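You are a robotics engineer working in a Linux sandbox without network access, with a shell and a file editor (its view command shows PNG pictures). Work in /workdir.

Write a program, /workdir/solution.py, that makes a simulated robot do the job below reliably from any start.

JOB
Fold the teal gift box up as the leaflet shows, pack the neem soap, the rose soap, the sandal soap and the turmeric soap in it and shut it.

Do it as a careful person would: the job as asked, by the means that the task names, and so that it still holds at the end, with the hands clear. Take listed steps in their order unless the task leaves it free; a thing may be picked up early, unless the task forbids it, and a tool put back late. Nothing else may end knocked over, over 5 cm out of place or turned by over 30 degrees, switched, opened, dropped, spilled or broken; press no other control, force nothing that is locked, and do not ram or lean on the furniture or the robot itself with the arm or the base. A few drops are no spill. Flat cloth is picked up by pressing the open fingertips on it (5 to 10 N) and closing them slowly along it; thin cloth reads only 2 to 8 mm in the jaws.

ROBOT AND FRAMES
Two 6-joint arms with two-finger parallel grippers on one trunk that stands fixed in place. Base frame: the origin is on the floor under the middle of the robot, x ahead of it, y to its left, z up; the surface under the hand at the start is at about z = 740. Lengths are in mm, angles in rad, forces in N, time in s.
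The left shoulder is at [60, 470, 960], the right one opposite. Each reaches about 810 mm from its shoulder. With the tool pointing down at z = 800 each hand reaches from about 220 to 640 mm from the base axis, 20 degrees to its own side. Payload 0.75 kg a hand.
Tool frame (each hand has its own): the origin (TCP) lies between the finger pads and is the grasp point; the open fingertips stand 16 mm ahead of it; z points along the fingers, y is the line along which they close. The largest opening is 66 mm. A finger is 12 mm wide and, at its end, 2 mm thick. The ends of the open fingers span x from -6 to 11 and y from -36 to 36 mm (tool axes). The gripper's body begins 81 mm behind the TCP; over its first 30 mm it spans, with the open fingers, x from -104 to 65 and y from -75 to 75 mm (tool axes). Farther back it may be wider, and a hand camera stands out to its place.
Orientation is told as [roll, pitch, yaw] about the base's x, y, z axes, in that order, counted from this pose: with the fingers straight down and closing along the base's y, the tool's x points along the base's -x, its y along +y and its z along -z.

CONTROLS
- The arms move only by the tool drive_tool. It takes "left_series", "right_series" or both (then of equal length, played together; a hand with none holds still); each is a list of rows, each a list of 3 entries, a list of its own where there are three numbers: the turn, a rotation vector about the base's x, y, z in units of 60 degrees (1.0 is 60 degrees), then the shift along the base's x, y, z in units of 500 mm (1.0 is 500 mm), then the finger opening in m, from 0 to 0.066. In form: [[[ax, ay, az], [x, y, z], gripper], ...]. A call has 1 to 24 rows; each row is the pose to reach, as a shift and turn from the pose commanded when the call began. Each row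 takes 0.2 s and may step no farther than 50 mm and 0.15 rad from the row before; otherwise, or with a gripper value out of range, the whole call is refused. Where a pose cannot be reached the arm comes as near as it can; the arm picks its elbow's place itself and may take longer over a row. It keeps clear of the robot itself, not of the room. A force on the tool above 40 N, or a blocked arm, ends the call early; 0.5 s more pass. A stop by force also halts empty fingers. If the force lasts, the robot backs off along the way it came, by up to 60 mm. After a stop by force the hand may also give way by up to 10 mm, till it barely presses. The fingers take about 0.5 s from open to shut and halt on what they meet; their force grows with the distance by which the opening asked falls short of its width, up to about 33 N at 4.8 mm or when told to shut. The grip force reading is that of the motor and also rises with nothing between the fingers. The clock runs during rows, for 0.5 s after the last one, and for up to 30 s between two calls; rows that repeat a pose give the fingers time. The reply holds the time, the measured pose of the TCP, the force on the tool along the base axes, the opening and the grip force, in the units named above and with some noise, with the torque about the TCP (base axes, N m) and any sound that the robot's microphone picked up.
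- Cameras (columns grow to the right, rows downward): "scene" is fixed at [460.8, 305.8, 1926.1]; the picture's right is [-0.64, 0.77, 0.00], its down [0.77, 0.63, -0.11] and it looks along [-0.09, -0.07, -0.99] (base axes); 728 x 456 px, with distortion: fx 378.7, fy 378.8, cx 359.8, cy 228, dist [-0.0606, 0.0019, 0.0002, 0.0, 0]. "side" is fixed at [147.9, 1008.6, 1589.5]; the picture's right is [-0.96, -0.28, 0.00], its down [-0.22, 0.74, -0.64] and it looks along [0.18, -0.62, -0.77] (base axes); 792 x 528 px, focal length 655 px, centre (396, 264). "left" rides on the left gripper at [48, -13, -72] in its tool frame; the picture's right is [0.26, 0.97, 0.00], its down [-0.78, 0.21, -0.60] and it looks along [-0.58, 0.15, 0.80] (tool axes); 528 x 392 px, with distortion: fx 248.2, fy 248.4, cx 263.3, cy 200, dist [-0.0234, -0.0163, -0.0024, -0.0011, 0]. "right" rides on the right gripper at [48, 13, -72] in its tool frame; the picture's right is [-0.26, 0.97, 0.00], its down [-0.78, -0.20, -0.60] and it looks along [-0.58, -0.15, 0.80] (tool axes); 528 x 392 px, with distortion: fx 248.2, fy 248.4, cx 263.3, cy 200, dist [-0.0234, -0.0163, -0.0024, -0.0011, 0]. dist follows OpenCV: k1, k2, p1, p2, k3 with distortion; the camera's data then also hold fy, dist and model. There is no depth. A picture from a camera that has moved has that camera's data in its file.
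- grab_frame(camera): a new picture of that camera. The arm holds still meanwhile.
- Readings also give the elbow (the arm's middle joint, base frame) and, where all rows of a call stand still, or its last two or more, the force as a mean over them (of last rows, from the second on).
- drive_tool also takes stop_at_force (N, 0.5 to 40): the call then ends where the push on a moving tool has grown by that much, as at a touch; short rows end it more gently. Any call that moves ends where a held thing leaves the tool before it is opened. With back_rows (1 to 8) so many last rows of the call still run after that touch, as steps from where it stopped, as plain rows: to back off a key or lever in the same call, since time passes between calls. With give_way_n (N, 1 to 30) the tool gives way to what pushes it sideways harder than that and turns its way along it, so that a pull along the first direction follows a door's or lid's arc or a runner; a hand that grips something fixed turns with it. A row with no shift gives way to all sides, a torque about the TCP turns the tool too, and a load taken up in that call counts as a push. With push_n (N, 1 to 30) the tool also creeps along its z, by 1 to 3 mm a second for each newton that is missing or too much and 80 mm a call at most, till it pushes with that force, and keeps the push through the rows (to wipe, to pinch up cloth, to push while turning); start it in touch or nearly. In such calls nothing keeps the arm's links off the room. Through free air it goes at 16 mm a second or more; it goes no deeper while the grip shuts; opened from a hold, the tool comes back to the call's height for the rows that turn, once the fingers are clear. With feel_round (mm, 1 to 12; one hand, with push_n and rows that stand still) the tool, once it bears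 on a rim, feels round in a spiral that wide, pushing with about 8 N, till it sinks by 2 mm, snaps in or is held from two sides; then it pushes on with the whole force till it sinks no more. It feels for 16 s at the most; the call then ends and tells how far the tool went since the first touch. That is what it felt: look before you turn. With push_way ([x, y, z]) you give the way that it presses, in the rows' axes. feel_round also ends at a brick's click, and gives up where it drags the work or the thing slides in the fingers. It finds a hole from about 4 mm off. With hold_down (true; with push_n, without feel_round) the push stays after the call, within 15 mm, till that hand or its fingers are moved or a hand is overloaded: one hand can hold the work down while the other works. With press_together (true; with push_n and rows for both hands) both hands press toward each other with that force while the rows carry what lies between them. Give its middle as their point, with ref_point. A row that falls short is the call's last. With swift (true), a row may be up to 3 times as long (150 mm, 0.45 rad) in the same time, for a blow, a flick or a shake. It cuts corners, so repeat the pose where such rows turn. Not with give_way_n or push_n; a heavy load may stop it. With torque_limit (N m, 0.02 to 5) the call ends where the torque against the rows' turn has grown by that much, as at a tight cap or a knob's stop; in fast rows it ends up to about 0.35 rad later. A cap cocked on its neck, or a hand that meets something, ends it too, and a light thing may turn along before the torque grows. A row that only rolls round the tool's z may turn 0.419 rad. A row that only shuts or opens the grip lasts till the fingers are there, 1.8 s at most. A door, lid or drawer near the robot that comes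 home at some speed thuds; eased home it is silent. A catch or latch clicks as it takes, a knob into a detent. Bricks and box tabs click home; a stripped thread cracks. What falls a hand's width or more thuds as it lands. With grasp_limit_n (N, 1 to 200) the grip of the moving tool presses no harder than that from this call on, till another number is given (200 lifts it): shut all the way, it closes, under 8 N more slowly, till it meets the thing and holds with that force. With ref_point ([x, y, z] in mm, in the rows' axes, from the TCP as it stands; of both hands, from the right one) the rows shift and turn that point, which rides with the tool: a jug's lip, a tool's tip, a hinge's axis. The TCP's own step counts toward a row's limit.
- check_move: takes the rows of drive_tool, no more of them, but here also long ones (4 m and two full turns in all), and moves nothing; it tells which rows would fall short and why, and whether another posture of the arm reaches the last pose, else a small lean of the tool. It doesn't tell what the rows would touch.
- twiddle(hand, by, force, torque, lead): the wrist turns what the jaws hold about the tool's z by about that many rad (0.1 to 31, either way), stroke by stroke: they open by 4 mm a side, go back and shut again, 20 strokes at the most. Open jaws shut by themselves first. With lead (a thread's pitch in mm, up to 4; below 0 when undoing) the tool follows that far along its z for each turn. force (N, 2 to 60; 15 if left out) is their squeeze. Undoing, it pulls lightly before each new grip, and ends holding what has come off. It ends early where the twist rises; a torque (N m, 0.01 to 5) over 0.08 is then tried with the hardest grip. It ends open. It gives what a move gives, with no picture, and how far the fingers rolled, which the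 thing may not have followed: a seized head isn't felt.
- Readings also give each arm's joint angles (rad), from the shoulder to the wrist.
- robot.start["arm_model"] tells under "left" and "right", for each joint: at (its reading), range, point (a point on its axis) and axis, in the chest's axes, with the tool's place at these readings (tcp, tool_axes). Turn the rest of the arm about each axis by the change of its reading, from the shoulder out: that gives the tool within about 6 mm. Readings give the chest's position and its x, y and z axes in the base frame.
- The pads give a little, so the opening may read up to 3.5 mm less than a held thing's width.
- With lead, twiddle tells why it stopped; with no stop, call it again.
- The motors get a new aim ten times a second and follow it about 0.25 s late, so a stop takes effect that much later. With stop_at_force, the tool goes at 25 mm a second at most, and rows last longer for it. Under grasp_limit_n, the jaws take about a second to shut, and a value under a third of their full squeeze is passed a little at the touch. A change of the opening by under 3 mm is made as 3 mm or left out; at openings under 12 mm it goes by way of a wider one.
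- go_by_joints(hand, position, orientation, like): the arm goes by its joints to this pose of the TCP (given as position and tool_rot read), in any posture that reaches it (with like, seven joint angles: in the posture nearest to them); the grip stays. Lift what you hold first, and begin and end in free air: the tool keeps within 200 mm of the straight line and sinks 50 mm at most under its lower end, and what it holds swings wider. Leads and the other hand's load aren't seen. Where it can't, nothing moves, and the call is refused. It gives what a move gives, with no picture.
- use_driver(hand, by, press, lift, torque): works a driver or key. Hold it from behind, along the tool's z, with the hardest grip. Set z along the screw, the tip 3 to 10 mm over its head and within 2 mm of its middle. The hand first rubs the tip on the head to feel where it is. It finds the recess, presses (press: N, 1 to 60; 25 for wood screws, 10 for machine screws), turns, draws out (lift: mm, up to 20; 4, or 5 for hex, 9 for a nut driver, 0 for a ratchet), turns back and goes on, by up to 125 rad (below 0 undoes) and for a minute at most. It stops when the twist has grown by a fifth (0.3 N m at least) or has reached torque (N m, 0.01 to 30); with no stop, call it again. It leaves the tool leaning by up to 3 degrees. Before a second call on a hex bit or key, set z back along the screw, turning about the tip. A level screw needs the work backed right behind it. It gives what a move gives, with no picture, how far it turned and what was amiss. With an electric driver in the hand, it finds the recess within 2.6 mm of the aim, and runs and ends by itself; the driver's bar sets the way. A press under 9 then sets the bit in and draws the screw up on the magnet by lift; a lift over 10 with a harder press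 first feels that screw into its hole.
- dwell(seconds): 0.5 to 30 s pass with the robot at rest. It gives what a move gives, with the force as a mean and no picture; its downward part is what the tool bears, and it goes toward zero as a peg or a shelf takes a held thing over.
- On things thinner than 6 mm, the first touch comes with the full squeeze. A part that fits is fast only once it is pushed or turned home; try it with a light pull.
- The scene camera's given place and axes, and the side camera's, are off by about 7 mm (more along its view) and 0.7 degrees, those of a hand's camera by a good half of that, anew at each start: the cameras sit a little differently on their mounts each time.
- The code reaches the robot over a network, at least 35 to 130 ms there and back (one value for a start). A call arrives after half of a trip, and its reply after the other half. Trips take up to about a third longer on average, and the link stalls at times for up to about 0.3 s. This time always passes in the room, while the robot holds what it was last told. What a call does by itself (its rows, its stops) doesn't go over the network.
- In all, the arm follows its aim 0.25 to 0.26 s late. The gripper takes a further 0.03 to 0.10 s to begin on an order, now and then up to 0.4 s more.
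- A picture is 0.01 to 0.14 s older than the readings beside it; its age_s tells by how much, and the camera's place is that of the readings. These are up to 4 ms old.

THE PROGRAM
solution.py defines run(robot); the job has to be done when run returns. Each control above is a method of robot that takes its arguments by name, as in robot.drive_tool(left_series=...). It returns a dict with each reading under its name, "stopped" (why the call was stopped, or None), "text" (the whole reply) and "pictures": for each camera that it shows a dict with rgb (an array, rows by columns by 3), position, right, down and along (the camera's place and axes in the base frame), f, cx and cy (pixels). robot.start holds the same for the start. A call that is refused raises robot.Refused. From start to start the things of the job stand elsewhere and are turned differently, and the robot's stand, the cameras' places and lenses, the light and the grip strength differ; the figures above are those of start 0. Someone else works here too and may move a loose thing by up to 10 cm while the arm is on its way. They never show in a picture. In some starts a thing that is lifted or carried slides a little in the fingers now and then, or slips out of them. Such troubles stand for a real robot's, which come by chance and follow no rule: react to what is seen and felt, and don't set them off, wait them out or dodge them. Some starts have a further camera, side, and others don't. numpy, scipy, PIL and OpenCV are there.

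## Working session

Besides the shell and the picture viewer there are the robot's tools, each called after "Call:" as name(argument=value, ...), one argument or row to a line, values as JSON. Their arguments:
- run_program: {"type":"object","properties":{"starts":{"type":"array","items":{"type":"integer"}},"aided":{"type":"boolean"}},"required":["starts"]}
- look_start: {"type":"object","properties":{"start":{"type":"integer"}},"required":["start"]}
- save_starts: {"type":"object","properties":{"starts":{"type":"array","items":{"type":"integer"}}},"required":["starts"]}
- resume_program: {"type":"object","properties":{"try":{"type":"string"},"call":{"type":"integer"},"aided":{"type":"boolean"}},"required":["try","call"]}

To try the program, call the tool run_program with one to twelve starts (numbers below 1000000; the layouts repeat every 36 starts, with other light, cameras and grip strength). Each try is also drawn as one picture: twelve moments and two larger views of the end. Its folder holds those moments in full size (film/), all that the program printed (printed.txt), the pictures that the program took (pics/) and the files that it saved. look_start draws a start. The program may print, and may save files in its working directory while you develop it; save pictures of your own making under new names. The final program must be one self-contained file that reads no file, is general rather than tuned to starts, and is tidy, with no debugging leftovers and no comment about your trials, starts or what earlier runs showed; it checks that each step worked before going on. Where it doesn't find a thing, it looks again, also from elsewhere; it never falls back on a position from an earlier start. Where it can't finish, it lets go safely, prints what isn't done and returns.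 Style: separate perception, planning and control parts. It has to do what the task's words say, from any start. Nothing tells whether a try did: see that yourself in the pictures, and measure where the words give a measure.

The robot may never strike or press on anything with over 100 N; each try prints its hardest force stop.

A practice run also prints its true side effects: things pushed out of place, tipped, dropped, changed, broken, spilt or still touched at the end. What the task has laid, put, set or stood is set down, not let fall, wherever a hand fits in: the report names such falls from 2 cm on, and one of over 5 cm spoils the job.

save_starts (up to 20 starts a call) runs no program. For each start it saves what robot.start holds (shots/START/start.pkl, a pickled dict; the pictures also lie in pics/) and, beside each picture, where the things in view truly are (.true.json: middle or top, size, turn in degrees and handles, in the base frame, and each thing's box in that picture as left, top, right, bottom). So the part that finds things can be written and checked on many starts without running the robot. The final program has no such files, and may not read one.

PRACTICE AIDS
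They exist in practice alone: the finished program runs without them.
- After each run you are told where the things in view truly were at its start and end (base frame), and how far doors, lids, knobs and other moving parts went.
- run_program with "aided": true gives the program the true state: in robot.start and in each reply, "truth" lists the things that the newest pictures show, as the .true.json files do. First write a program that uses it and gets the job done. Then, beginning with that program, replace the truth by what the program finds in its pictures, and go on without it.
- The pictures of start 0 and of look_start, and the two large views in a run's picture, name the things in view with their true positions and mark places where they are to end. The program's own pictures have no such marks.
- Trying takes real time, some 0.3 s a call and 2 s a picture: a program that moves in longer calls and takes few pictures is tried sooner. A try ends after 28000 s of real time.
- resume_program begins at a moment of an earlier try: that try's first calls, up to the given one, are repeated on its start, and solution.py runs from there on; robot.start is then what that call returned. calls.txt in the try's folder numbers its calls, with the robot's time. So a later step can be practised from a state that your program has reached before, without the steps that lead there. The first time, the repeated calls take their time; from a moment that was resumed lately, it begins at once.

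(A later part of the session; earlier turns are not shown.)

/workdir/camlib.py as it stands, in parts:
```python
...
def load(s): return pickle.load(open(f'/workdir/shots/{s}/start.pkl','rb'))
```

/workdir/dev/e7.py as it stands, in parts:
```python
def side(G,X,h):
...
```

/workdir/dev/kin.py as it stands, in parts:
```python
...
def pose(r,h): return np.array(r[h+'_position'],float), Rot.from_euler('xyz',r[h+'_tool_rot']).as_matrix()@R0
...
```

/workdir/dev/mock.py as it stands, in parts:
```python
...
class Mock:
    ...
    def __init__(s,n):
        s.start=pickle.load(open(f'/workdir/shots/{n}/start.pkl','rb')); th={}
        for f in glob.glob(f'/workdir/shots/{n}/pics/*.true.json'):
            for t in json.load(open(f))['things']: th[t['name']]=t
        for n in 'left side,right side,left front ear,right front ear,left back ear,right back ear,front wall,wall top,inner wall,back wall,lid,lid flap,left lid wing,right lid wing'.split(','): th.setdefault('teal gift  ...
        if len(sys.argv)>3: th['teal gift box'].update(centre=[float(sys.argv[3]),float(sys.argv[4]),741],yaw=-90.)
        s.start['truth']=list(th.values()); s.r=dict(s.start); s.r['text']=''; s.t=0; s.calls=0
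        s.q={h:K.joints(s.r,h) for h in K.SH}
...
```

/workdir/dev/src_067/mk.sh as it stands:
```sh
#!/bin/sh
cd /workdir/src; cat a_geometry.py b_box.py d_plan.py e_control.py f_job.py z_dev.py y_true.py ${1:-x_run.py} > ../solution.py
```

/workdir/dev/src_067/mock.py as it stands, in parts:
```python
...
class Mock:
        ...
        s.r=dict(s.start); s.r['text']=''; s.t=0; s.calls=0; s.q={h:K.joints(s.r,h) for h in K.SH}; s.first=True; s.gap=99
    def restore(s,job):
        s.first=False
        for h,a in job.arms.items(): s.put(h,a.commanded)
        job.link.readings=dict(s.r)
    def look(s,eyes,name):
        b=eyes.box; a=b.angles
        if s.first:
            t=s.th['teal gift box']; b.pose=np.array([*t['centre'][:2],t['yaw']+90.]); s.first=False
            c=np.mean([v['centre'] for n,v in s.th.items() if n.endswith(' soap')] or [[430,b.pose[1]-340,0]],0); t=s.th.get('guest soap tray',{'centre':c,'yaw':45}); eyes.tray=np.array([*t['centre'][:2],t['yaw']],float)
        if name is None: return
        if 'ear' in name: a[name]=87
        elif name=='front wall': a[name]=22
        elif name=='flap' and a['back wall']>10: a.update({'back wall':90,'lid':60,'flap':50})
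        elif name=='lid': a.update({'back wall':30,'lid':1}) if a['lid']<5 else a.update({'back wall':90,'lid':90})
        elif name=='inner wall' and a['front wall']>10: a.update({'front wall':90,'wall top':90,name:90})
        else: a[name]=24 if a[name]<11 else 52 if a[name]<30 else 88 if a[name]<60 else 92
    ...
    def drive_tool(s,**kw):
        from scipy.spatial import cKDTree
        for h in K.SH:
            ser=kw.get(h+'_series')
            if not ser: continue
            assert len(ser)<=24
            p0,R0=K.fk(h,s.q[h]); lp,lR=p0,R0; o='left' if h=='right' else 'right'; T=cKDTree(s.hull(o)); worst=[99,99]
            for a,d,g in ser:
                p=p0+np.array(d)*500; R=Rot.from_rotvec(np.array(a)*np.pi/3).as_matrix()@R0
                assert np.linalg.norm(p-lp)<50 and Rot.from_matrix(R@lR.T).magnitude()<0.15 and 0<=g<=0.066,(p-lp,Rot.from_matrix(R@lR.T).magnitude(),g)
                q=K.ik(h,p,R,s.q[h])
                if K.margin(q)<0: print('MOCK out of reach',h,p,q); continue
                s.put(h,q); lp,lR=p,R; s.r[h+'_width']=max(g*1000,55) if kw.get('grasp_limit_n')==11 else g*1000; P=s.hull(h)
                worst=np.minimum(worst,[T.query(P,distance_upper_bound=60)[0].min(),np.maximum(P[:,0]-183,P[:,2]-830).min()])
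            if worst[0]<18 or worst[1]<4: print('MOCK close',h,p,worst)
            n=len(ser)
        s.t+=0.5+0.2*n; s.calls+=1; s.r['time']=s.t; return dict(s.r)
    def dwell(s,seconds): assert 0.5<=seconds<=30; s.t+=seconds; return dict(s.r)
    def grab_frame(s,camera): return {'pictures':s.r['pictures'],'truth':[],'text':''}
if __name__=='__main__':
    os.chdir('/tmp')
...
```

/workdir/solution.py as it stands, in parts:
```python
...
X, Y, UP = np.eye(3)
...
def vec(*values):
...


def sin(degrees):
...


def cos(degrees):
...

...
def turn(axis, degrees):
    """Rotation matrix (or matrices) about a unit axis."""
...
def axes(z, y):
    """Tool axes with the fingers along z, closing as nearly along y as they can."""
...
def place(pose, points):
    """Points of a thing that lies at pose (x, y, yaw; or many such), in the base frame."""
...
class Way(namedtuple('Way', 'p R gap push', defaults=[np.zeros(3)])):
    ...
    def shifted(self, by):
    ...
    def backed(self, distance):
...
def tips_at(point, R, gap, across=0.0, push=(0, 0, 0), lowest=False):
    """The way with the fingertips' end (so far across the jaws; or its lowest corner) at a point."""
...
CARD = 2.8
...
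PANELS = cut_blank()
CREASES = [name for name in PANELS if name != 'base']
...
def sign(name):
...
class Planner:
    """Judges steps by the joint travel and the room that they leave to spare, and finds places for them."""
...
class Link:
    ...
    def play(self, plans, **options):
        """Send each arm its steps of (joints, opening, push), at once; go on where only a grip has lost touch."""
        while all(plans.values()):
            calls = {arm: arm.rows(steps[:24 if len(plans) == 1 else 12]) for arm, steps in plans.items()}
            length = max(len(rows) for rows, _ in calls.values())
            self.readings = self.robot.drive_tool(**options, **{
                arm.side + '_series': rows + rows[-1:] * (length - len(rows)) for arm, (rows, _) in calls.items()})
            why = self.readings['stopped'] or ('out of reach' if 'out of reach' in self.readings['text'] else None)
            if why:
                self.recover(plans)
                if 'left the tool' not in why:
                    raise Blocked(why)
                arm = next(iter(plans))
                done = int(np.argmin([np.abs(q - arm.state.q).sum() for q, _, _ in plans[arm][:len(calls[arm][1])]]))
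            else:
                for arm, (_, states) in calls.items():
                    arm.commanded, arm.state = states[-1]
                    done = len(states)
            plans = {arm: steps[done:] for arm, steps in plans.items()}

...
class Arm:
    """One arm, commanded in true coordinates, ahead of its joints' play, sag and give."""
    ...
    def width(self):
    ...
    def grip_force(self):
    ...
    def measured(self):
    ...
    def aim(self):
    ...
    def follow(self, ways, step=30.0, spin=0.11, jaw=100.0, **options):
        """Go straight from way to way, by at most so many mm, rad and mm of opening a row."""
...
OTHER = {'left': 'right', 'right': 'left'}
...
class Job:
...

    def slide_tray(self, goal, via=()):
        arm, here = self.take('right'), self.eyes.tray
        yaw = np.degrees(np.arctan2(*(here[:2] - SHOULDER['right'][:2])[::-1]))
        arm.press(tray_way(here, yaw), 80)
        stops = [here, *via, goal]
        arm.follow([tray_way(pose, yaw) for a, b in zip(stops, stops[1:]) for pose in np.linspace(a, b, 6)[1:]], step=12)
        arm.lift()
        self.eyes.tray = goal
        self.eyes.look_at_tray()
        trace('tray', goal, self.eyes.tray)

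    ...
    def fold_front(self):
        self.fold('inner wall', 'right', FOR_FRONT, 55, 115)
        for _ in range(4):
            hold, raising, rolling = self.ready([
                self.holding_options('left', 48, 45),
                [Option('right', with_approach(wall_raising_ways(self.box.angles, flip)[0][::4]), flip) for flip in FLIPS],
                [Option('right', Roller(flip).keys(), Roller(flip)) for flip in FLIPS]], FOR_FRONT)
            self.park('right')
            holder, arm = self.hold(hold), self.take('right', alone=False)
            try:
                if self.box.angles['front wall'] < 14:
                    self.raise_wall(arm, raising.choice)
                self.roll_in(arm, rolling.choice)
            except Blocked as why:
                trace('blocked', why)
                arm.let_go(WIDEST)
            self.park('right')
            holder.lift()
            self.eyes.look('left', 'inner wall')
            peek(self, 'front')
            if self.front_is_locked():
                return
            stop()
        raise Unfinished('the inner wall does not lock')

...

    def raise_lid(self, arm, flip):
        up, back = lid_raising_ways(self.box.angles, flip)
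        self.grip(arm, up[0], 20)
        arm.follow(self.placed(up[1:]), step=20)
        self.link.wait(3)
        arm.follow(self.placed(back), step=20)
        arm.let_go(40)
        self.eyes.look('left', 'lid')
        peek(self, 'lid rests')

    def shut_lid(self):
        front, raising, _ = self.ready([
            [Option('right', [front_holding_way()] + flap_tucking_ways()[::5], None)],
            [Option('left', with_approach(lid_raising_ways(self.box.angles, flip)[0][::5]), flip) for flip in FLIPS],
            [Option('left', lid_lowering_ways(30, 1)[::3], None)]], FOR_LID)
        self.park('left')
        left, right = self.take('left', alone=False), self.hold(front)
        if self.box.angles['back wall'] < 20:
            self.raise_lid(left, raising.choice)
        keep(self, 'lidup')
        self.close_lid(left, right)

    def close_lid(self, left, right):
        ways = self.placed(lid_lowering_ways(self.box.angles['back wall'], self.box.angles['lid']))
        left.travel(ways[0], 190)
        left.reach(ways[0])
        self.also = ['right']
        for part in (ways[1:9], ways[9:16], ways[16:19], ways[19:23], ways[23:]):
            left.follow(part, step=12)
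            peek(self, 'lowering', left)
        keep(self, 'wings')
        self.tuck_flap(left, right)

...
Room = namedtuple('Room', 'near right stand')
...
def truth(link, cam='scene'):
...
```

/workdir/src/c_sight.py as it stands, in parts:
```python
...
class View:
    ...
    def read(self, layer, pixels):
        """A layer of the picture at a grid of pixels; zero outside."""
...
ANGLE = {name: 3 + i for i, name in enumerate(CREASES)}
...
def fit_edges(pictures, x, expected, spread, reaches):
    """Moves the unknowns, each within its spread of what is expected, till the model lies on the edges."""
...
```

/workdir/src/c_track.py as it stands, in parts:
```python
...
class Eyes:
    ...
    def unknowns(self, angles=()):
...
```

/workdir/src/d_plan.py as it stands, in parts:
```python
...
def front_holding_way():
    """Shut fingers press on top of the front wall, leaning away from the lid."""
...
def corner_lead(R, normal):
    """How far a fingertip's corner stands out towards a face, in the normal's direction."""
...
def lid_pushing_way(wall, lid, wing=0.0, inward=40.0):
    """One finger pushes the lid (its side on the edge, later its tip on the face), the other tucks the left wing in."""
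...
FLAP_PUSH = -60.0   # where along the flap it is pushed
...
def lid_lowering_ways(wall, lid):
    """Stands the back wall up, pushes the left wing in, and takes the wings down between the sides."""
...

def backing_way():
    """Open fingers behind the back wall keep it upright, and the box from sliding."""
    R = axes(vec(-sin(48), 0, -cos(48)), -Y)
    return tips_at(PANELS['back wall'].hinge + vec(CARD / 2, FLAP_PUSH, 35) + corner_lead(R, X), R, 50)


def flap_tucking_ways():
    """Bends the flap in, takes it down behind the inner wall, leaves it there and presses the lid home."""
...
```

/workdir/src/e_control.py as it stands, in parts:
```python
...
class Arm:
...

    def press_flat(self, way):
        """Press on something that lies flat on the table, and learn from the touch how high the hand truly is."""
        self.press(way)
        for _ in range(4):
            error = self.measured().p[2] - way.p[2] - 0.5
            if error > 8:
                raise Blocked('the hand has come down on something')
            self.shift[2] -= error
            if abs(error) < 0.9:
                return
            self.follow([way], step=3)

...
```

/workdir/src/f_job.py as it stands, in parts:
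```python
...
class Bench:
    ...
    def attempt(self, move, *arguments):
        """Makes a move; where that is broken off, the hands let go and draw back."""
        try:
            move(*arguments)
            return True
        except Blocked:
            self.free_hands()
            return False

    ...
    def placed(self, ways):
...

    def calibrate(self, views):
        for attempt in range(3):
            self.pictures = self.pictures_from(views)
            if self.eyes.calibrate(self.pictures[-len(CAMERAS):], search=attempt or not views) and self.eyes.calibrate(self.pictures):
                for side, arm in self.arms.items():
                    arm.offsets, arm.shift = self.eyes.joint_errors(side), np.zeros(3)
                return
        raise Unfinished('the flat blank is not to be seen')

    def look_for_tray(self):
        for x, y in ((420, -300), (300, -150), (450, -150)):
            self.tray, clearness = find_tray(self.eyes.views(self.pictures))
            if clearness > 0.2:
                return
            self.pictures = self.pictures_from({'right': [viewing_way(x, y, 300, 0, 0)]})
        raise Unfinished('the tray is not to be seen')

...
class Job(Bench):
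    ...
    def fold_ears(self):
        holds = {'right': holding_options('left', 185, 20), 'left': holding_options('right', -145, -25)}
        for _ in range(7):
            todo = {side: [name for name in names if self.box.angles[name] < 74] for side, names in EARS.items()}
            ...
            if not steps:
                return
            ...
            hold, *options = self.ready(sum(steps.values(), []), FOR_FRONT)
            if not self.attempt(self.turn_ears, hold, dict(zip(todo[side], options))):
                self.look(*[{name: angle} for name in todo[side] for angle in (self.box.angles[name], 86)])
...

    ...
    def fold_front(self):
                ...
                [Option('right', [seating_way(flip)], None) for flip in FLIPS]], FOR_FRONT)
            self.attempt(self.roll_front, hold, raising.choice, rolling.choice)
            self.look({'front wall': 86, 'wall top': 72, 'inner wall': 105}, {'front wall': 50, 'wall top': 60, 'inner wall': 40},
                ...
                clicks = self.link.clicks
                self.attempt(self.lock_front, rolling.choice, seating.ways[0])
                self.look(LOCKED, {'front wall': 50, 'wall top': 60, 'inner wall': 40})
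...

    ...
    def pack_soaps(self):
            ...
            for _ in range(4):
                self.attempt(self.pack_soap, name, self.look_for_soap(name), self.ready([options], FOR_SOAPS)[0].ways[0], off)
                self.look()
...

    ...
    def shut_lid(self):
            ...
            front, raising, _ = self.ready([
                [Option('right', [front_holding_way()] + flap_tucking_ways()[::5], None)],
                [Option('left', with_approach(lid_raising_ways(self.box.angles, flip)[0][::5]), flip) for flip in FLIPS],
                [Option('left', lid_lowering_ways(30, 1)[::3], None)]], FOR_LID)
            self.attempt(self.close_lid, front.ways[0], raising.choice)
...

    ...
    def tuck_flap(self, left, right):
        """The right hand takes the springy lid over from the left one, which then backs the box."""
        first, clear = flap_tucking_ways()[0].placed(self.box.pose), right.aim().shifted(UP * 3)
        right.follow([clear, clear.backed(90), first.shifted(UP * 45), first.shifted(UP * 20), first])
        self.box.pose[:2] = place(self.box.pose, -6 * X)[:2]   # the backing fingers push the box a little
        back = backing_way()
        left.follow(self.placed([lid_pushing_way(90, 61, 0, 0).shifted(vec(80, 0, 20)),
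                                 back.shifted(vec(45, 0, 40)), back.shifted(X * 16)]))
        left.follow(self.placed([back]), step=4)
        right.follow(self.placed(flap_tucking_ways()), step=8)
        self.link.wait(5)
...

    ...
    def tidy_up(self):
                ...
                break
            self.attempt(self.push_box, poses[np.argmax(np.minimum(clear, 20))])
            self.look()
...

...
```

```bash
    stops = np.linspace(np.clip(angles[name], -12, 0), 152, 5)
    return [Option(side, with_approach(ear_ways(name, angles, flip, stops)), flip) for flip in FLIPS]


def holding_options(side, u, lean):
    places = (0,) if 0 < u < 60 else (-30, 0, 30)
    return [Option(side, [holding_way(u, v, lean, flip)], None) for flip in FLIPS for v in places]

''','''def lid_raising_ways''','''def picking_way(soap, along):
    """The right hand's grip on a soap, so far off its middle along the tool's x."""
    ways = [soap_way(vec(*soap[:2], TABLE + TRAY_FLOOR), soap[2], flip, 56) for flip in FLIPS]
    way = min(ways, key=lambda way: abs(inverse('right', way.p, way.R)[5]))
    return way.shifted(way.R[:, 0] * along)


def is_packed(soap, box_pose):
    """Whether a soap lies in the box and leaves room for the wings and the flap."""
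    return outside(place(soap, rectangle(*SOAP[:2])), box_pose, vec(0, 0)).max() < 200 and bool(
        (np.abs((place(soap, rectangle(*SOAP[:2])) - place(box_pose, 6 * X)) @ turn(UP, box_pose[2]))[:, :2] < (58, 93)).all())


def lid_raising_ways''')
sub('d_plan.py','''    return outside(place(soap, rectangle(*SOAP[:2])), box_pose, vec(0, 0)).max() < 200 and bool(
        (np.abs((place(soap, rectangle(*SOAP[:2])) - place(box_pose, 6 * X)) @ turn(UP, box_pose[2]))[:, :2] < (58, 93)).all())
''','''    return outside(place(soap, rectangle(*SOAP[:2])), np.r_[place(box_pose, 6 * X)[:2], box_pose[2]], vec(118, 186)).max() < 0
''')
E
cat > mk.sh <<'E'
#!/bin/sh
# sh mk.sh            -> development build (x_run.py);  sh mk.sh final -> the finished program
cd /workdir/src; B="a_geometry.py b_box.py c_sight.py c_things.py c_track.py d_plan.py e_control.py f_job.py"
if [ "$1" = final ]; then cat $B g_run.py > ../solution.py; else cat $B z_dev.py ${1:-x_run.py} > ../solution.py; fi
E
sed -i "s/'c_things.py')/'c_things.py','c_track.py')/" ../dev/p0.py; git -C /workdir status >/dev/null 2>&1 || echo nogit; cat ../runs/053_start9/printed.txt | head -20; grep -n "astride(24\|shifted(-\|opened(0)" ../runs/05[0-3]_start9/solution.py | tail -22 | cut -c1-230
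```

```text
nogit
342 press err [-2.  0. -2.] w 20.1/20 grip 0.0 F [ 6. -5. 25.] | 323 -40 742 102.0 fw=89 wt=90 iw=89 ls=90 lfe=90 lbe=84 rs=90 rbe=86
344 lifted err [-2.  0. -7.] w 20.5/20 grip 0.1 F [-0.  1. -9.] | 323 -41 742 102.0 
soap 39.5
356 down err [1. 1. 0.] w 39.5/0 grip 11.7 F [ 2. -3.  5.] | 323 -41 742 102.0 
('neem', array([-15.,  45.,  14.]), -168.0, 0) ('rose', array([-293.,  -54.,   14.]), -106.0, 0) ('sand', array([-423.,  -86.,   14.]), -108.0, 0) ('turm', array([-386.,  -10.,   14.]), -102.0, 0)
soap 39.5
369 down err [ 1. -2.  1.] w 39.5/0 grip 13.5 F [ 1. -3.  9.] | 323 -41 741 102.0 
('neem', array([-15.,  45.,  13.]), -168.0, 0) ('rose', array([-14., -46.,  13.]), 12.0, 0) ('sand', array([-423.,  -86.,   14.]), -108.0, 0) ('turm', array([-386.,  -10.,   14.]), -102.0, 0)
soap 39.5
381 down err [-1.  1.  1.] w 39.5/0 grip 12.5 F [ 4. -3.  6.] | 323 -41 741 102.0 
('neem', array([-17.,  46.,  13.]), -169.0, 0) ('rose', array([-15., -46.,  13.]), 12.0, 0) ('sand', array([33., 44., 13.]), -168.0, 0) ('turm', array([-386.,  -10.,   14.]), -102.0, 0)
soap 39.5
393 down err [-1. -0.  2.] w 39.5/0 grip 13.1 F [ 4. -3.  4.] | 323 -41 741 102.0 
('neem', array([-17.,  46.,  13.]), -169.0, 0) ('rose', array([-18., -46.,  13.]), 12.0, 0) ('sand', array([33., 44., 13.]), -168.0, 0) ('turm', array([ 32., -46.,  13.]), 12.0, 0)
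KEPT packed 395
right wing 0.4 [323. -41. 102.]
  closed 9.9
406   tilted err [ 5. -4. -3.] w 36.9/20 grip 10.0 F [ 0. -8. 20.] | 321 -41 742 104.0 rw=49
right wing 24.2 [318. -41. 104.]
416   bent  | 317 -41 742 105.0 rw=145
../runs/051_start9/solution.py:995:        arm.follow([down.opened(0)], step=10)
../runs/051_start9/solution.py:1026:        arm.follow([ways[-1].shifted(-UP * 4)], step=2)
../runs/051_start9/solution.py:1100:    arm.follow(P([roller.astride(24, 3, -10)._replace(push=-6 * UP)]), step=3, grasp_limit_n=200)
../runs/051_start9/solution.py:1103:    arm.follow([here.shifted(out * 4).opened(0)] * 3)
../runs/052_start9/solution.py:89:        return self.shifted(-self.R[:, 2] * distance)
../runs/052_start9/solution.py:677:        self.follow([self.aim().opened(0)] * 3, jaw=8, grasp_limit_n=force)
../runs/052_start9/solution.py:962:        arm.follow(self.placed([roller.astride(10, 11, -10).opened(0)] * 3))
../runs/052_start9/solution.py:965:            arm.follow(self.placed([roller.astride(9, 13, tilt).opened(0)]), spin=0.04)
../runs/052_start9/solution.py:993:        arm.travel(down.opened(0), 72)
../runs/052_start9/solution.py:994:        arm.reach(down.shifted(UP * 25).opened(0))
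../runs/052_start9/solution.py:995:        arm.follow([down.opened(0)], step=10)
../runs/052_start9/solution.py:1026:        arm.follow([ways[-1].shifted(-UP * 4)], step=2)
../runs/052_start9/solution.py:1105:    arm.follow([here._replace(push=-15 * UP).opened(0)]); peek(job, 'down', arm)
../runs/052_start9/solution.py:1106:    arm.follow([here._replace(push=-15 * UP).opened(0)] * 3, grasp_limit_n=8); peek(job, 'eased', arm)
../runs/053_start9/solution.py:89:        return self.shifted(-self.R[:, 2] * distance)
../runs/053_start9/solution.py:677:        self.follow([self.aim().opened(0)] * 3, jaw=8, grasp_limit_n=force)
../runs/053_start9/solution.py:962:        arm.follow(self.placed([roller.astride(10, 11, -10).opened(0)] * 3))
../runs/053_start9/solution.py:965:            arm.follow(self.placed([roller.astride(9, 13, tilt).opened(0)]), spin=0.04)
../runs/053_start9/solution.py:993:        arm.travel(down.opened(0), 72)
../runs/053_start9/solution.py:994:        arm.reach(down.shifted(UP * 25).opened(0))
../runs/053_start9/solution.py:995:        arm.follow([down.opened(0)], step=10)
../runs/053_start9/solution.py:1028:        arm.follow([ways[-1].shifted(-UP * 4)], step=2)
```

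```bash
cd /workdir/runs; for r in 051 052 053; do echo == $r; sed -n '/^def run(robot)/,$p' ${r}_start9/solution.py | cut -c1-200 | head -24; done; cat 051_start9/printed.txt 052_start9/printed.txt | cut -c1-170
```

```text
== 051
def run(robot):
    job = Job(Counting(robot))
    restore(job, '048_start9/tucked'); job.also = ['left']
    roller = job.planner.choose([Option('right', Roller(flip).keys(), Roller(flip)) for flip in FLIPS], job.box.pose).choice
    arm = job.arms['right']; P = job.placed; L = job.arms['left']
    arm.follow(P([roller.astride(24, 3, -10)._replace(push=-6 * UP)]), step=3, grasp_limit_n=200)
    arm.relax()
    here = arm.aim(); out = turn(UP, job.box.pose[2]) @ -X
    arm.follow([here.shifted(out * 4).opened(0)] * 3)
    arm.relax()
    arm.let_go(30, 80); job.park('right'); peek(job, 'free', L)
    m = L.measured(); print('tip', turn(UP, -job.box.pose[2]) @ (m.p + m.R @ TIP - place(job.box.pose, np.zeros(3))) * 10)
    w = L.aim()
    for dz in (3, 10, 20):
        L.follow([w.shifted(UP * dz)]); peek(job, f'up {dz}', L)
    L.follow([w.shifted(UP * 20).opened(20)] * 2); peek(job, 'opened', L)
    L.follow([w.shifted(UP * 60).opened(20)]); peek(job, 'up', L)
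    job.also = []; job.park('left'); job.eyes.look()
    o = job.planner.choose([Option('right', [tips_at(vec(-60, 0, 53.5), axes(-UP, f * Y), 20, push=-10 * UP)], None) for f in FLIPS], job.box.pose)
    way = o.ways[0].placed(job.box.pose); job.parked.discard('right')
    arm.press(way, 90); peek(job, 'press 10', arm)
    for f in (16, 22, 28):
        arm.follow([way._replace(push=-f * UP)]); peek(job, f'press {f}', arm)
    arm.lift(); peek(job, 'lifted', arm); job.eyes.look(); keep(job, 'front')
== 052
def run(robot):
    job = Job(Counting(robot))
    restore(job, '051_start9/front')
    roller = job.planner.choose([Option('right', Roller(flip).keys(), Roller(flip)) for flip in FLIPS], job.box.pose).choice
    arm = job.take('right'); P = job.placed
    way = roller.way(-10, 12, 0, 26).placed(job.box.pose)
    arm.travel(way, 75); arm.reach(way); peek(job, 'astride', arm)
    for f in (8, 14, 22, 200):
        arm.pinch(f); peek(job, f'pinch {f}', arm)
    arm.relax(); here = arm.aim()
    arm.follow([here._replace(push=-15 * UP).opened(0)]); peek(job, 'down', arm)
    arm.follow([here._replace(push=-15 * UP).opened(0)] * 3, grasp_limit_n=8); peek(job, 'eased', arm)
    arm.relax(); arm.let_go(26, 70); peek(job, 'free', arm); job.eyes.look(); keep(job, 'front')
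== 053
def run(robot):
    job = Job(Counting(robot))
    restore(job, '052_start9/front')
    arm = job.take('right')
    o = job.planner.choose([Option('right', [tips_at(vec(-60, 0, 52.5), axes(-UP, f * Y), 20, push=-18 * UP)], None) for f in FLIPS], job.box.pose)
    arm.press(o.ways[0].placed(job.box.pose), 90); peek(job, 'press', arm)
    arm.lift(); peek(job, 'lifted', arm); job.eyes.look()
    job.pack_soaps(); keep(job, 'packed')
    job.fold_lid_edges(); keep(job, 'edges')
287 free err [-1. -1.  1.] w 0.0/0 grip 10.2 F [ 1. -1. -0.] | 324 -38 742 102.0 fw=90 wt=70 iw=108 ls=90 lbe=84 rs=90 rbe=86
tip [482. -18.  29.]
290 up 3 err [-10.  -4.  20.] w 0.0/0 grip 10.0 F [ 1. -0. -8.] | 324 -38 741 102.0 
293 up 10 err [-13.  -4.  22.] w 0.0/0 grip 10.3 F [ -7.  -2. -10.] | 324 -38 741 102.0 
296 up 20 err [-13.  -3.  22.] w 0.0/0 grip 10.6 F [ -6.  -2. -10.] | 324 -38 741 102.0 
299 opened err [-13.  -4.  23.] w 20.1/20 grip 0.1 F [-9. -3. -8.] | 324 -38 741 102.0 
302 up err [-14.  -4.  23.] w 20.1/20 grip 0.1 F [-12.  -5.  -9.] | 324 -38 741 102.0 
309 press 10 err [-1.  1. -1.] w 19.8/20 grip 0.0 F [ 4. -4. 19.] | 324 -38 742 102.0 
311 press 16 err [-1.  1. -1.] w 19.8/20 grip 0.0 F [ 8. -8. 25.] | 324 -38 742 102.0 
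313 press 22 err [-1.  1. -1.] w 19.8/20 grip 0.1 F [ 7. -7. 30.] | 324 -38 742 102.0 iw=107
315 press 28 err [-1.  1. -1.] w 19.8/20 grip 0.1 F [ 4. -4. 35.] | 324 -38 742 102.0 wt=71
317 lifted err [-3.  2. -6.] w 19.8/20 grip 0.0 F [-1.  2. -9.] | 324 -40 742 102.0 
KEPT front 318
322 astride err [ 1.  0. -2.] w 25.8/26 grip 0.1 F [ 3. -4.  6.] | 324 -40 742 102.0 fw=90 wt=70 iw=107 ls=90 lbe=84 rs=90 rbe=86
324 pinch 8 err [-2.  1. -4.] w 8.7/0 grip 8.1 F [-7.  8.  5.] | 324 -41 742 102.0 wt=71 iw=109
326 pinch 14 err [-2.  1. -4.] w 8.7/0 grip 12.1 F [-1.  2.  6.] | 324 -41 742 102.0 
328 pinch 22 err [-2.  1. -4.] w 8.4/0 grip 18.6 F [-1.  2.  6.] | 324 -41 742 102.0 
330 pinch 200 err [-2.  1. -4.] w 8.4/0 grip 32.8 F [-0.  3.  6.] | 324 -41 742 102.0 
332 down err [ 0.  0. -0.] w 8.4/0 grip 33.0 F [ 2. -2. 20.] | 324 -41 742 102.0 wt=72
  !! 333  ['heard: click, click']
334 eased err [-1.  2. -6.] w 9.1/0 grip 5.8 F [ 7. -8. 17.] | 324 -43 741 102.0 wt=81 iw=100
336 free err [ -4.   4. -13.] w 26.2/26 grip 0.0 F [-2.  2. -9.] | 323 -40 742 102.0 iw=98
KEPT front 337
```

```bash
cd /workdir/src; rm y_true.py; cat > z_dev.py <<'E'


# ---- development only
import os, pickle, time, traceback
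np.set_printoptions(linewidth=220, suppress=True, precision=0)
NAMES = {n: 'teal gift box ' + n.replace('wing', 'lid wing').replace('flap', 'lid flap') for n in CREASES}
SHORT = {n: ''.join(w[0] for w in n.split()) for n in CREASES}
class D: override, peeking, job, records = True, set(), None, []
def log(*a):
    with open('log.txt', 'a') as f: print(*[round(float(x), 1) if isinstance(x, (float, np.floating)) else x for x in a], file=f)
class Counting:
    def __init__(s, robot): s.robot, s.n, s.start, s.t, s.Refused = robot, 0, robot.start, 0, robot.Refused
    def __getattr__(s, name):
        def call(**kw):
            r = getattr(s.robot, name)(**kw); s.n += 1
            if name == 'grab_frame': s.last = r
            else:
                s.t = r['time']; t = [l for l in r['text'].split('\n') if any(w in l.lower() for w in ('heard', 'reach'))]
                if t or (r['stopped'] and 'left the tool' not in r['stopped']): log('  !!', s.n, [k[0] for k in kw if 'series' in k], (r['stopped'] or '')[:70], str(t)[:100])
            return r
        return call
def true_box(th, x):
    """Pose and angles from the truth, nan where not in view."""
    out = np.full(17, np.nan)
    for n, f in NAMES.items():
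        if f in th: out[ANGLE[n]] = th[f]['now']
    if 'teal gift box' in th:
        b = th['teal gift box']; yaw = x[2] + (b['yaw'] + 90 - x[2] + 180) % 360 - 180; num = den = 0
        for n in ('left side', 'right side', 'front wall', 'back wall'):
            if NAMES[n] in th:
                a = np.cross(PANELS[n].outward, UP) @ turn(UP, yaw).T; t = vec(*th[NAMES[n]]['axis']); c = np.cross(a, t * np.sign(a @ t))[2]; num += np.degrees(c); den += 1
        out[:3] = *b['centre'][:2], yaw + (num / den if den else 0)
    return out
class TracedEyes(Eyes):
    def shoot(s, *cameras):
        out = []
        for c in cameras:
            p = Eyes.shoot(s, c)[0]; p.n, p.truth = s.robot.n, {t['name']: t for t in s.robot.last.get('truth') or []}; out.append(p)
        return out
    def adopt(s, fit): s.fit = fit; return Eyes.adopt(s, fit)
    def report(s, kind, pictures, before, guesses, ok, t0):
        th = {}
        for p in pictures[-3:]: th.update(p.truth)
        x = s.fit.x; true = true_box(th, x); e = x[:17] - true
        D.records.append(dict(kind=kind, pics=[(p.n, p.camera) for p in pictures], before=before, guesses=guesses, after=x, true=true, th=th, ok=ok))
        pickle.dump((s.mounts, D.records), open('records.pkl', 'wb'))
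        show = [n for n in CREASES if abs(x[ANGLE[n]] - before[ANGLE[n]]) > 4 or abs(e[ANGLE[n]]) > 5 or any(n in g for g in guesses)]
        with np.printoptions(precision=1):
            log(s.robot.n, f't{s.robot.t:.0f}', kind, np.int32(x[:3]), 'e', e[:3], f'{s.fit.agreeing}/{s.fit.contradicted}', '' if ok else 'UNSOUND',
                *[f"{SHORT[n]}={x[ANGLE[n]]:.0f}" + ('' if np.isnan(true[ANGLE[n]]) else f"({true[ANGLE[n]]:.0f})") for n in show], f'{time.process_time() - t0:.1f}s')
        if D.override and kind == 'look' and th:
            if np.nanmax(np.abs(np.r_[e[:3], 0]) / (3.5, 3.5, 1.5, 1)) > 1 and D.job.fine: s.box.pose = true[:3].copy(); log('   OVERRIDE pose')
            for n in CREASES:
                if abs(e[ANGLE[n]]) > 7 or not ok and not np.isnan(true[ANGLE[n]]): s.box.angles[n] = true[ANGLE[n]]; log('   OVERRIDE', n)
            return True
        return ok
    def calibrate(s, pictures, search=False):
        b, t0 = s.unknowns(), time.process_time(); ok = s.report('cal', pictures, b, [], Eyes.calibrate(s, pictures, search), t0)
        if len(pictures) > 3: log('   errors', s.errors)
        D.job.fine = len(pictures) > 10
        return ok
    def locate(s, pictures, guesses):
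        b, t0 = s.unknowns(), time.process_time(); return s.report('look', pictures, b, guesses, Eyes.locate(s, pictures, guesses), t0)
    def box_is_in_place(s, pictures):
        ok = Eyes.box_is_in_place(s, pictures); x = s.unknowns(); th = {**pictures[0].truth, **pictures[1].truth}
        f = fit_edges(pictures[1:], x, x, np.r_[3, 3, 1, np.zeros(44)], (4, 3, 2)); true = true_box(th, x)
        D.records.append(dict(kind='hover', pics=[(p.n, p.camera) for p in pictures], before=x, guesses=[], after=f.x, true=true, th=th, ok=ok))
        with np.printoptions(precision=1): log('   hover', s.robot.n, pictures[1].camera, (f.x - x)[:3], f'{f.agreeing}/{f.contradicted}', '' if ok else f'MOVED {true[:3] - x[:3]}')
        return ok if not (D.override and th) or np.isnan(true[0]) else np.abs(true[:2] - x[:2]).max() < (8 if D.job.fine else 20)
Eyes_, Eyes = Eyes, Eyes
def peek(tag, arm=None, cams=('scene',)):
    job = D.job; th = {}
    for p in job.eyes.shoot(*cams): th.update(p.truth)
    true = true_box(th, job.eyes.unknowns()); o = ''; back = turn(UP, -job.box.pose[2]); seen = job.__dict__.setdefault('shown', np.zeros(17))
    if arm: o = f"{arm.side[0]} err {back @ (arm.measured().p - arm.aim().p)} w {arm.width()}/{arm.state.gap:.0f} g {arm.grip_force()} F {back @ job.link.readings[arm.side + '_force']}"
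    log('     ', job.link.robot.n, tag, o, '|', np.r_[(back @ vec(*(true - job.eyes.unknowns()[:17])[:2], 0))[:2], true[2] - job.box.pose[2]], *[f'{SHORT[n]}={true[ANGLE[n]]:.0f}' for n in CREASES if abs(true[ANGLE[n]] - seen[ANGLE[n]]) > 1.5])
    job.shown = np.where(np.abs(true - seen) > 1.5, true, seen)
STACK = []
def traced(cls, name, brief=None):
    plain = getattr(cls, name)
    def wrapper(s, *a, **k):
        if brief: log(' ', name, *brief(s, *a, **k))
        STACK.append(name)
        try: return plain(s, *a, **k)
        except Blocked as why: log('   blocked in', name, why) if brief else 0; raise
        finally: STACK.pop()
    setattr(cls, name, wrapper)
for name in ('turn_ears', 'roll_front', 'raise_wall', 'lock_front', 'close_lid', 'raise_lid', 'tuck_flap', 'free_hands'): traced(Job, name, lambda s, *a: [])
for name in ('slide', 'carry', 'push_box', 'slide_tray'): traced(Job, name, lambda s, g: [np.array(g).ravel()])
for name in ('prise', 'bend'): traced(Job, name, lambda s, arm, lever, *a: [arm.side, lever.hinge[:2], lever.flip])
traced(Job, 'pack_soap', lambda s, n, *a: [n])
def after(cls, name, then):
    plain = getattr(cls, name)
    def wrapper(s, *a, **k): r = plain(s, *a, **k); then(s, r, *a); return r
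    setattr(cls, name, wrapper)
def followed(arm, r, *a):
    if STACK and STACK[-1] in D.peeking and sys._getframe(2).f_code.co_name == STACK[-1]: peek(f'L{sys._getframe(2).f_lineno}', arm, ('scene', OTHER[arm.side]))
import sys
after(Arm, 'follow', followed)
after(Arm, 'pinch', lambda s, r, f: log('   pinch', s.width(), s.grip_force()))
after(Arm, 'press_flat', lambda s, r, w: log('   touch', s.side, s.shift[2], 'err', np.round(s.measured().p - w.p, 1).tolist()))
after(Link, 'wait', lambda s, r, t: STACK[-1:] in (['prise'], ['bend']) and log('   widths', *[a.width() for a in s.arms.values()]))
def seen_tray(s, r):
    th = {k: v for p in s.pictures[-3:] for k, v in p.truth.items()}; t = th.get('guest soap tray')
    log('  tray', s.tray, t and s.tray - (*t['centre'][:2], s.tray[2] - (s.tray[2] - t['yaw'] + 90) % 180 + 90))
after(Job, 'look_for_tray', seen_tray)
def seen_soap(s, r, name):
    th = {k: v for p in s.pictures[-3:] for k, v in p.truth.items()}; t = th.get(name)
    log('  ', name, r, 'in box', (turn(UP, -s.box.pose[2]) @ (r - s.box.pose))[:2], t and ('e', r - (*t['centre'][:2], r[2] - (r[2] - t['yaw'] + 90) % 180 + 90), t['centre'][2], t['tilt']))
after(Job, 'look_for_soap', seen_soap)
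def keep(job, *_):
    arms = {k: {f: tuple(v) if f == 'state' else v for f, v in a.__dict__.items() if f != 'link'} for k, a in job.arms.items()}
    job.kept[job.link.robot.n] = pickle.dumps((arms, job.box.pose, job.box.angles, job.eyes.errors, job.eyes.mounts, job.tray, job.home, job.watching, job.fine))
    pickle.dump((job.kept, job.planner and job.planner.room.__dict__), open('kept.pkl', 'wb'))
after(Job, 'look', keep); after(Job, 'calibrate', keep)
def begin(robot, source=None, n=None):
    global Eyes
    job = D.job = Job.__new__(Job); job.kept, job.fine = {}, False
    Job.__init__(job, Counting(robot)); job.eyes.__class__ = TracedEyes
    if source:
        kept, room = pickle.load(open(f'/workdir/runs/{source}/kept.pkl', 'rb')); job.link.robot.n = n
        arms, job.box.pose, job.box.angles, job.eyes.errors, job.eyes.mounts, job.tray, job.home, job.watching, job.fine = pickle.loads(kept[n])
        job.planner = Planner(Room.__new__(Room)); job.planner.room.__dict__.update(room)
        for k, d in arms.items(): job.arms[k].__dict__.update(d); job.arms[k].state = Arm.State(*d['state'])
    return job
def steps(job, first=0, last=99):
    try:
        for name, step in job.steps[first:last]: log('==', name); step()
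        print('DONE', job.link.robot.n, job.link.robot.t)
    except (Unfinished, Blocked) as why: log('UNFINISHED', why); print('UNFINISHED', name, why)
    except Exception: log(traceback.format_exc()); print(traceback.format_exc()[-500:])
E
sed -i '/^Eyes_, Eyes/d; /^    global Eyes/d' z_dev.py
python3 - <<'E'
p='z_dev.py'; s=open(p).read()
s=s.replace("    Job.__init__(job, Counting(robot)); job.eyes.__class__ = TracedEyes","    if source and 'pictures' not in robot.start or source and len(robot.start['pictures']) < 3: robot.start['pictures'] = pickle.load(open('/workdir/shots/0/start.pkl', 'rb'))['pictures']\n    Job.__init__(job, Counting(robot)); job.eyes.__class__ = TracedEyes")
open(p,'w').write(s)
s=open('mock.py').read()
a=s.index('    def restore'); b=s.index('    def put')
s=s[:a]+s[b:]; a=s.index("if __name__")
s=s[:a]+'''def dry(n,verbose):
    m=Mock(n); G={}; exec(open('/workdir/solution.py').read(),G); Eyes,Job=G['Eyes'],G['Job']; place,vec=G['place'],G['vec']; th=m.th; J=[]; said=[]
    b=th['teal gift box']; so=[v['centre'] for k,v in th.items() if k.endswith(' soap')]; t=th.get('guest soap tray',{'centre':np.mean(so,0),'yaw':45})
    S=dict(tray=np.array([*t['centre'][:2],t['yaw']%180],float),first=True,packed={}); scene=G['Picture']('scene',m.start['pictures']['scene'])
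    Eyes.shoot=lambda s,*c:[scene]*len(c)
    def cal(s,p,search=False):
        if S['first']: s.box.pose=vec(*b['centre'][:2],b['yaw']+90.); S['first']=False
        return True
    def loc(s,p,g):
        s.box.angles.update({k:min(v,88) if 'side' in k else v for k,v in g[0].items()}); return True
    Eyes.calibrate,Eyes.locate,Eyes.box_is_in_place=cal,loc,lambda s,p:True
    G['find_tray']=lambda v:(S['tray'].copy(),1)
    G['find_soap']=lambda v,name,fl:(S['packed'].get(name,np.r_[place(S['tray'],vec(*[(42,52),(-42,52),(42,-52),(-42,-52)][list(G['SOAP_HUES']).index(name)],0))[:2],S['tray'][2]+90]),np.ones(1))
    def wrap(name,then):
        f=getattr(Job,name)
        def w(s,*a):
            m.doing=name
            try: f(s,*a)
            except G['Blocked'] as e: print('MOCK blocked',name,e,s.box.pose); raise
            then(s,*a)
        setattr(Job,name,w)
    def tray(s,stops): S['tray']=stops[-1]; said.append('T%d,%d'%tuple(stops[-1][:2]))
    def soap(s,name,soap,down,off): S['packed'][name]=np.r_[place(s.box.pose,down.p-vec(0,off,0)+down.R@G['TIP'])[:2],s.box.pose[2]+90]
    def click(s,*a): s.link.clicks+=1
    wrap('slide_tray',tray); wrap('pack_soap',soap); wrap('lock_front',click)
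    for k in('slide','carry','push_box'): wrap(k,lambda s,g,k=k:said.append(k[0]+'%d,%d,%d'%tuple(s.box.pose)))
    for k in('prise','bend','turn_ears','roll_front','close_lid'): wrap(k,lambda s,*a,k=k:said.append(k[0].upper()))
    G['Arm'].press_flat=G['Arm'].press
    G['print']=lambda *a:said.append(' '.join(a)[:60] if 'Not' in a[0] else 'ok')
    G['run'](m); print(n,m.calls,round(m.t),*said)
if __name__=='__main__':
    os.chdir('/tmp')
    for n in sys.argv[1:]: dry(int(n),0)
'''
s=s.replace("max(g*1000,55) if kw.get('grasp_limit_n')==11 else g*1000","max(g*1000,55) if kw.get('grasp_limit_n')==11 else max(g*1000,39) if getattr(s,'doing',0)=='pack_soap' else g*1000").replace("print('MOCK close',h,p,worst)","print('MOCK close',getattr(s,'doing',0),h,np.round(p),np.round(worst))")
open('mock.py','w').write(s)
E
sh mk.sh final; time python3 mock.py 9 0 33 2>&1 | tail -30
```

```text
MOCK close close_lid right [414. -10. 858.] [16. 92.]
9 410 1080 T470,-380 P B B B c370,-50,25 P B B B c350,0,90 T T c340,-60,95 P B R c350,-10,112 P B B B c340,-10,72 P B P B c350,30,90 C T428,-280 ok
MOCK close close_lid right [416. -14. 858.] [15. 99.]
0 428 1135 T550,-320 s320,70,4 P B B B c370,-50,25 P B B B c350,0,90 T T c340,-60,95 P B R c350,-10,112 P B B B c340,-10,72 P B P B T520,-320 c350,20,95 C p347,53,95 T362,-186 ok
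MOCK blocked close_lid out of reach [350.  30.  95.]
33 432 1146 T680,-200 s340,80,4 P B B B c370,-50,30 P B B B c350,0,90 T T c340,-60,95 P B R c350,-10,112 P B B B c340,-10,72 P B P B c310,0,90 T460,-200 c350,30,95 p339,149,95 T375,-87 ok
real	1m2.006s
user	0m55.908s
sys	0m5.532s
```

```bash
cd /workdir/src; python3 - <<'E'
def sub(p,*pairs):
    s=open(p).read()
    for a,b in zip(pairs[::2],pairs[1::2]):
        assert s.count(a)>=1,(p,a); s=s.replace(a,b)
    open(p,'w').write(s)
sub('d_plan.py','''def backing_way():
    """Open fingers behind the back wall keep it upright, and the box from sliding."""
    R = axes(vec(-sin(48), 0, -cos(48)), -Y)
    return tips_at(PANELS['back wall'].hinge + vec(CARD / 2, FLAP_PUSH, 35) + corner_lead(R, X), R, 50)
''','''def backing_ways():
    """From the lid to behind the back wall, where open fingers keep it upright and the box from sliding."""
    R = axes(vec(-sin(48), 0, -cos(48)), -Y)
    behind = tips_at(PANELS['back wall'].hinge + vec(CARD / 2, FLAP_PUSH, 35) + corner_lead(R, X), R, 50)
    return [lid_pushing_way(90, 61, 0, 0).shifted(vec(80, 0, 20)), behind.shifted(vec(45, 0, 40)), behind.shifted(X * 16), behind]


def flap_reaching_ways():
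    """From the top of the front wall to the flap's crease."""
    clear, on_flap = front_holding_way().shifted(UP * 3), flap_tucking_ways()[0]
    return [clear, clear.backed(90), on_flap.shifted(UP * 45), on_flap.shifted(UP * 20), on_flap]
''')
sub('f_job.py','''        first, clear = flap_tucking_ways()[0].placed(self.box.pose), right.aim().shifted(UP * 3)
        right.follow([clear, clear.backed(90), first.shifted(UP * 45), first.shifted(UP * 20), first])
''','''        right.follow(self.placed(flap_reaching_ways()))
''','''        back = backing_way()
        left.follow(self.placed([lid_pushing_way(90, 61, 0, 0).shifted(vec(80, 0, 20)),
                                 back.shifted(vec(45, 0, 40)), back.shifted(X * 16)]))
        left.follow(self.placed([back]), step=4)
''','''        left.follow(self.placed(backing_ways()[:-1]))
        left.follow(self.placed(backing_ways()[-1:]), step=4)
''',"[front_holding_way()] + flap_tucking_ways()[::5]","[front_holding_way()] + flap_reaching_ways() + flap_tucking_ways()[::5]",
"lid_lowering_ways(30, 1)[::3], None","lid_lowering_ways(30, 1)[::3] + backing_ways(), None")
E
sh mk.sh final; python3 mock.py 33 2>&1 | tail; cat > x_run.py <<'E'
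def run(robot):
    D.peeking = {'roll_front', 'lock_front', 'close_lid', 'tuck_flap'}
    steps(begin(robot), 0, 2)
E
sh mk.sh; python3 -c "exec(open('/workdir/solution.py').read())"
```

```text
MOCK close close_lid right [417. -14. 858.] [16. 99.]
33 437 1164 T680,-200 s340,80,4 P B B B c370,-50,30 P B B B c350,0,90 T T c340,-60,95 P B R c350,-10,112 P B B B c340,-10,72 P B P B c310,0,90 T460,-200 c350,20,95 C p338,153,95 T375,-87 ok
```

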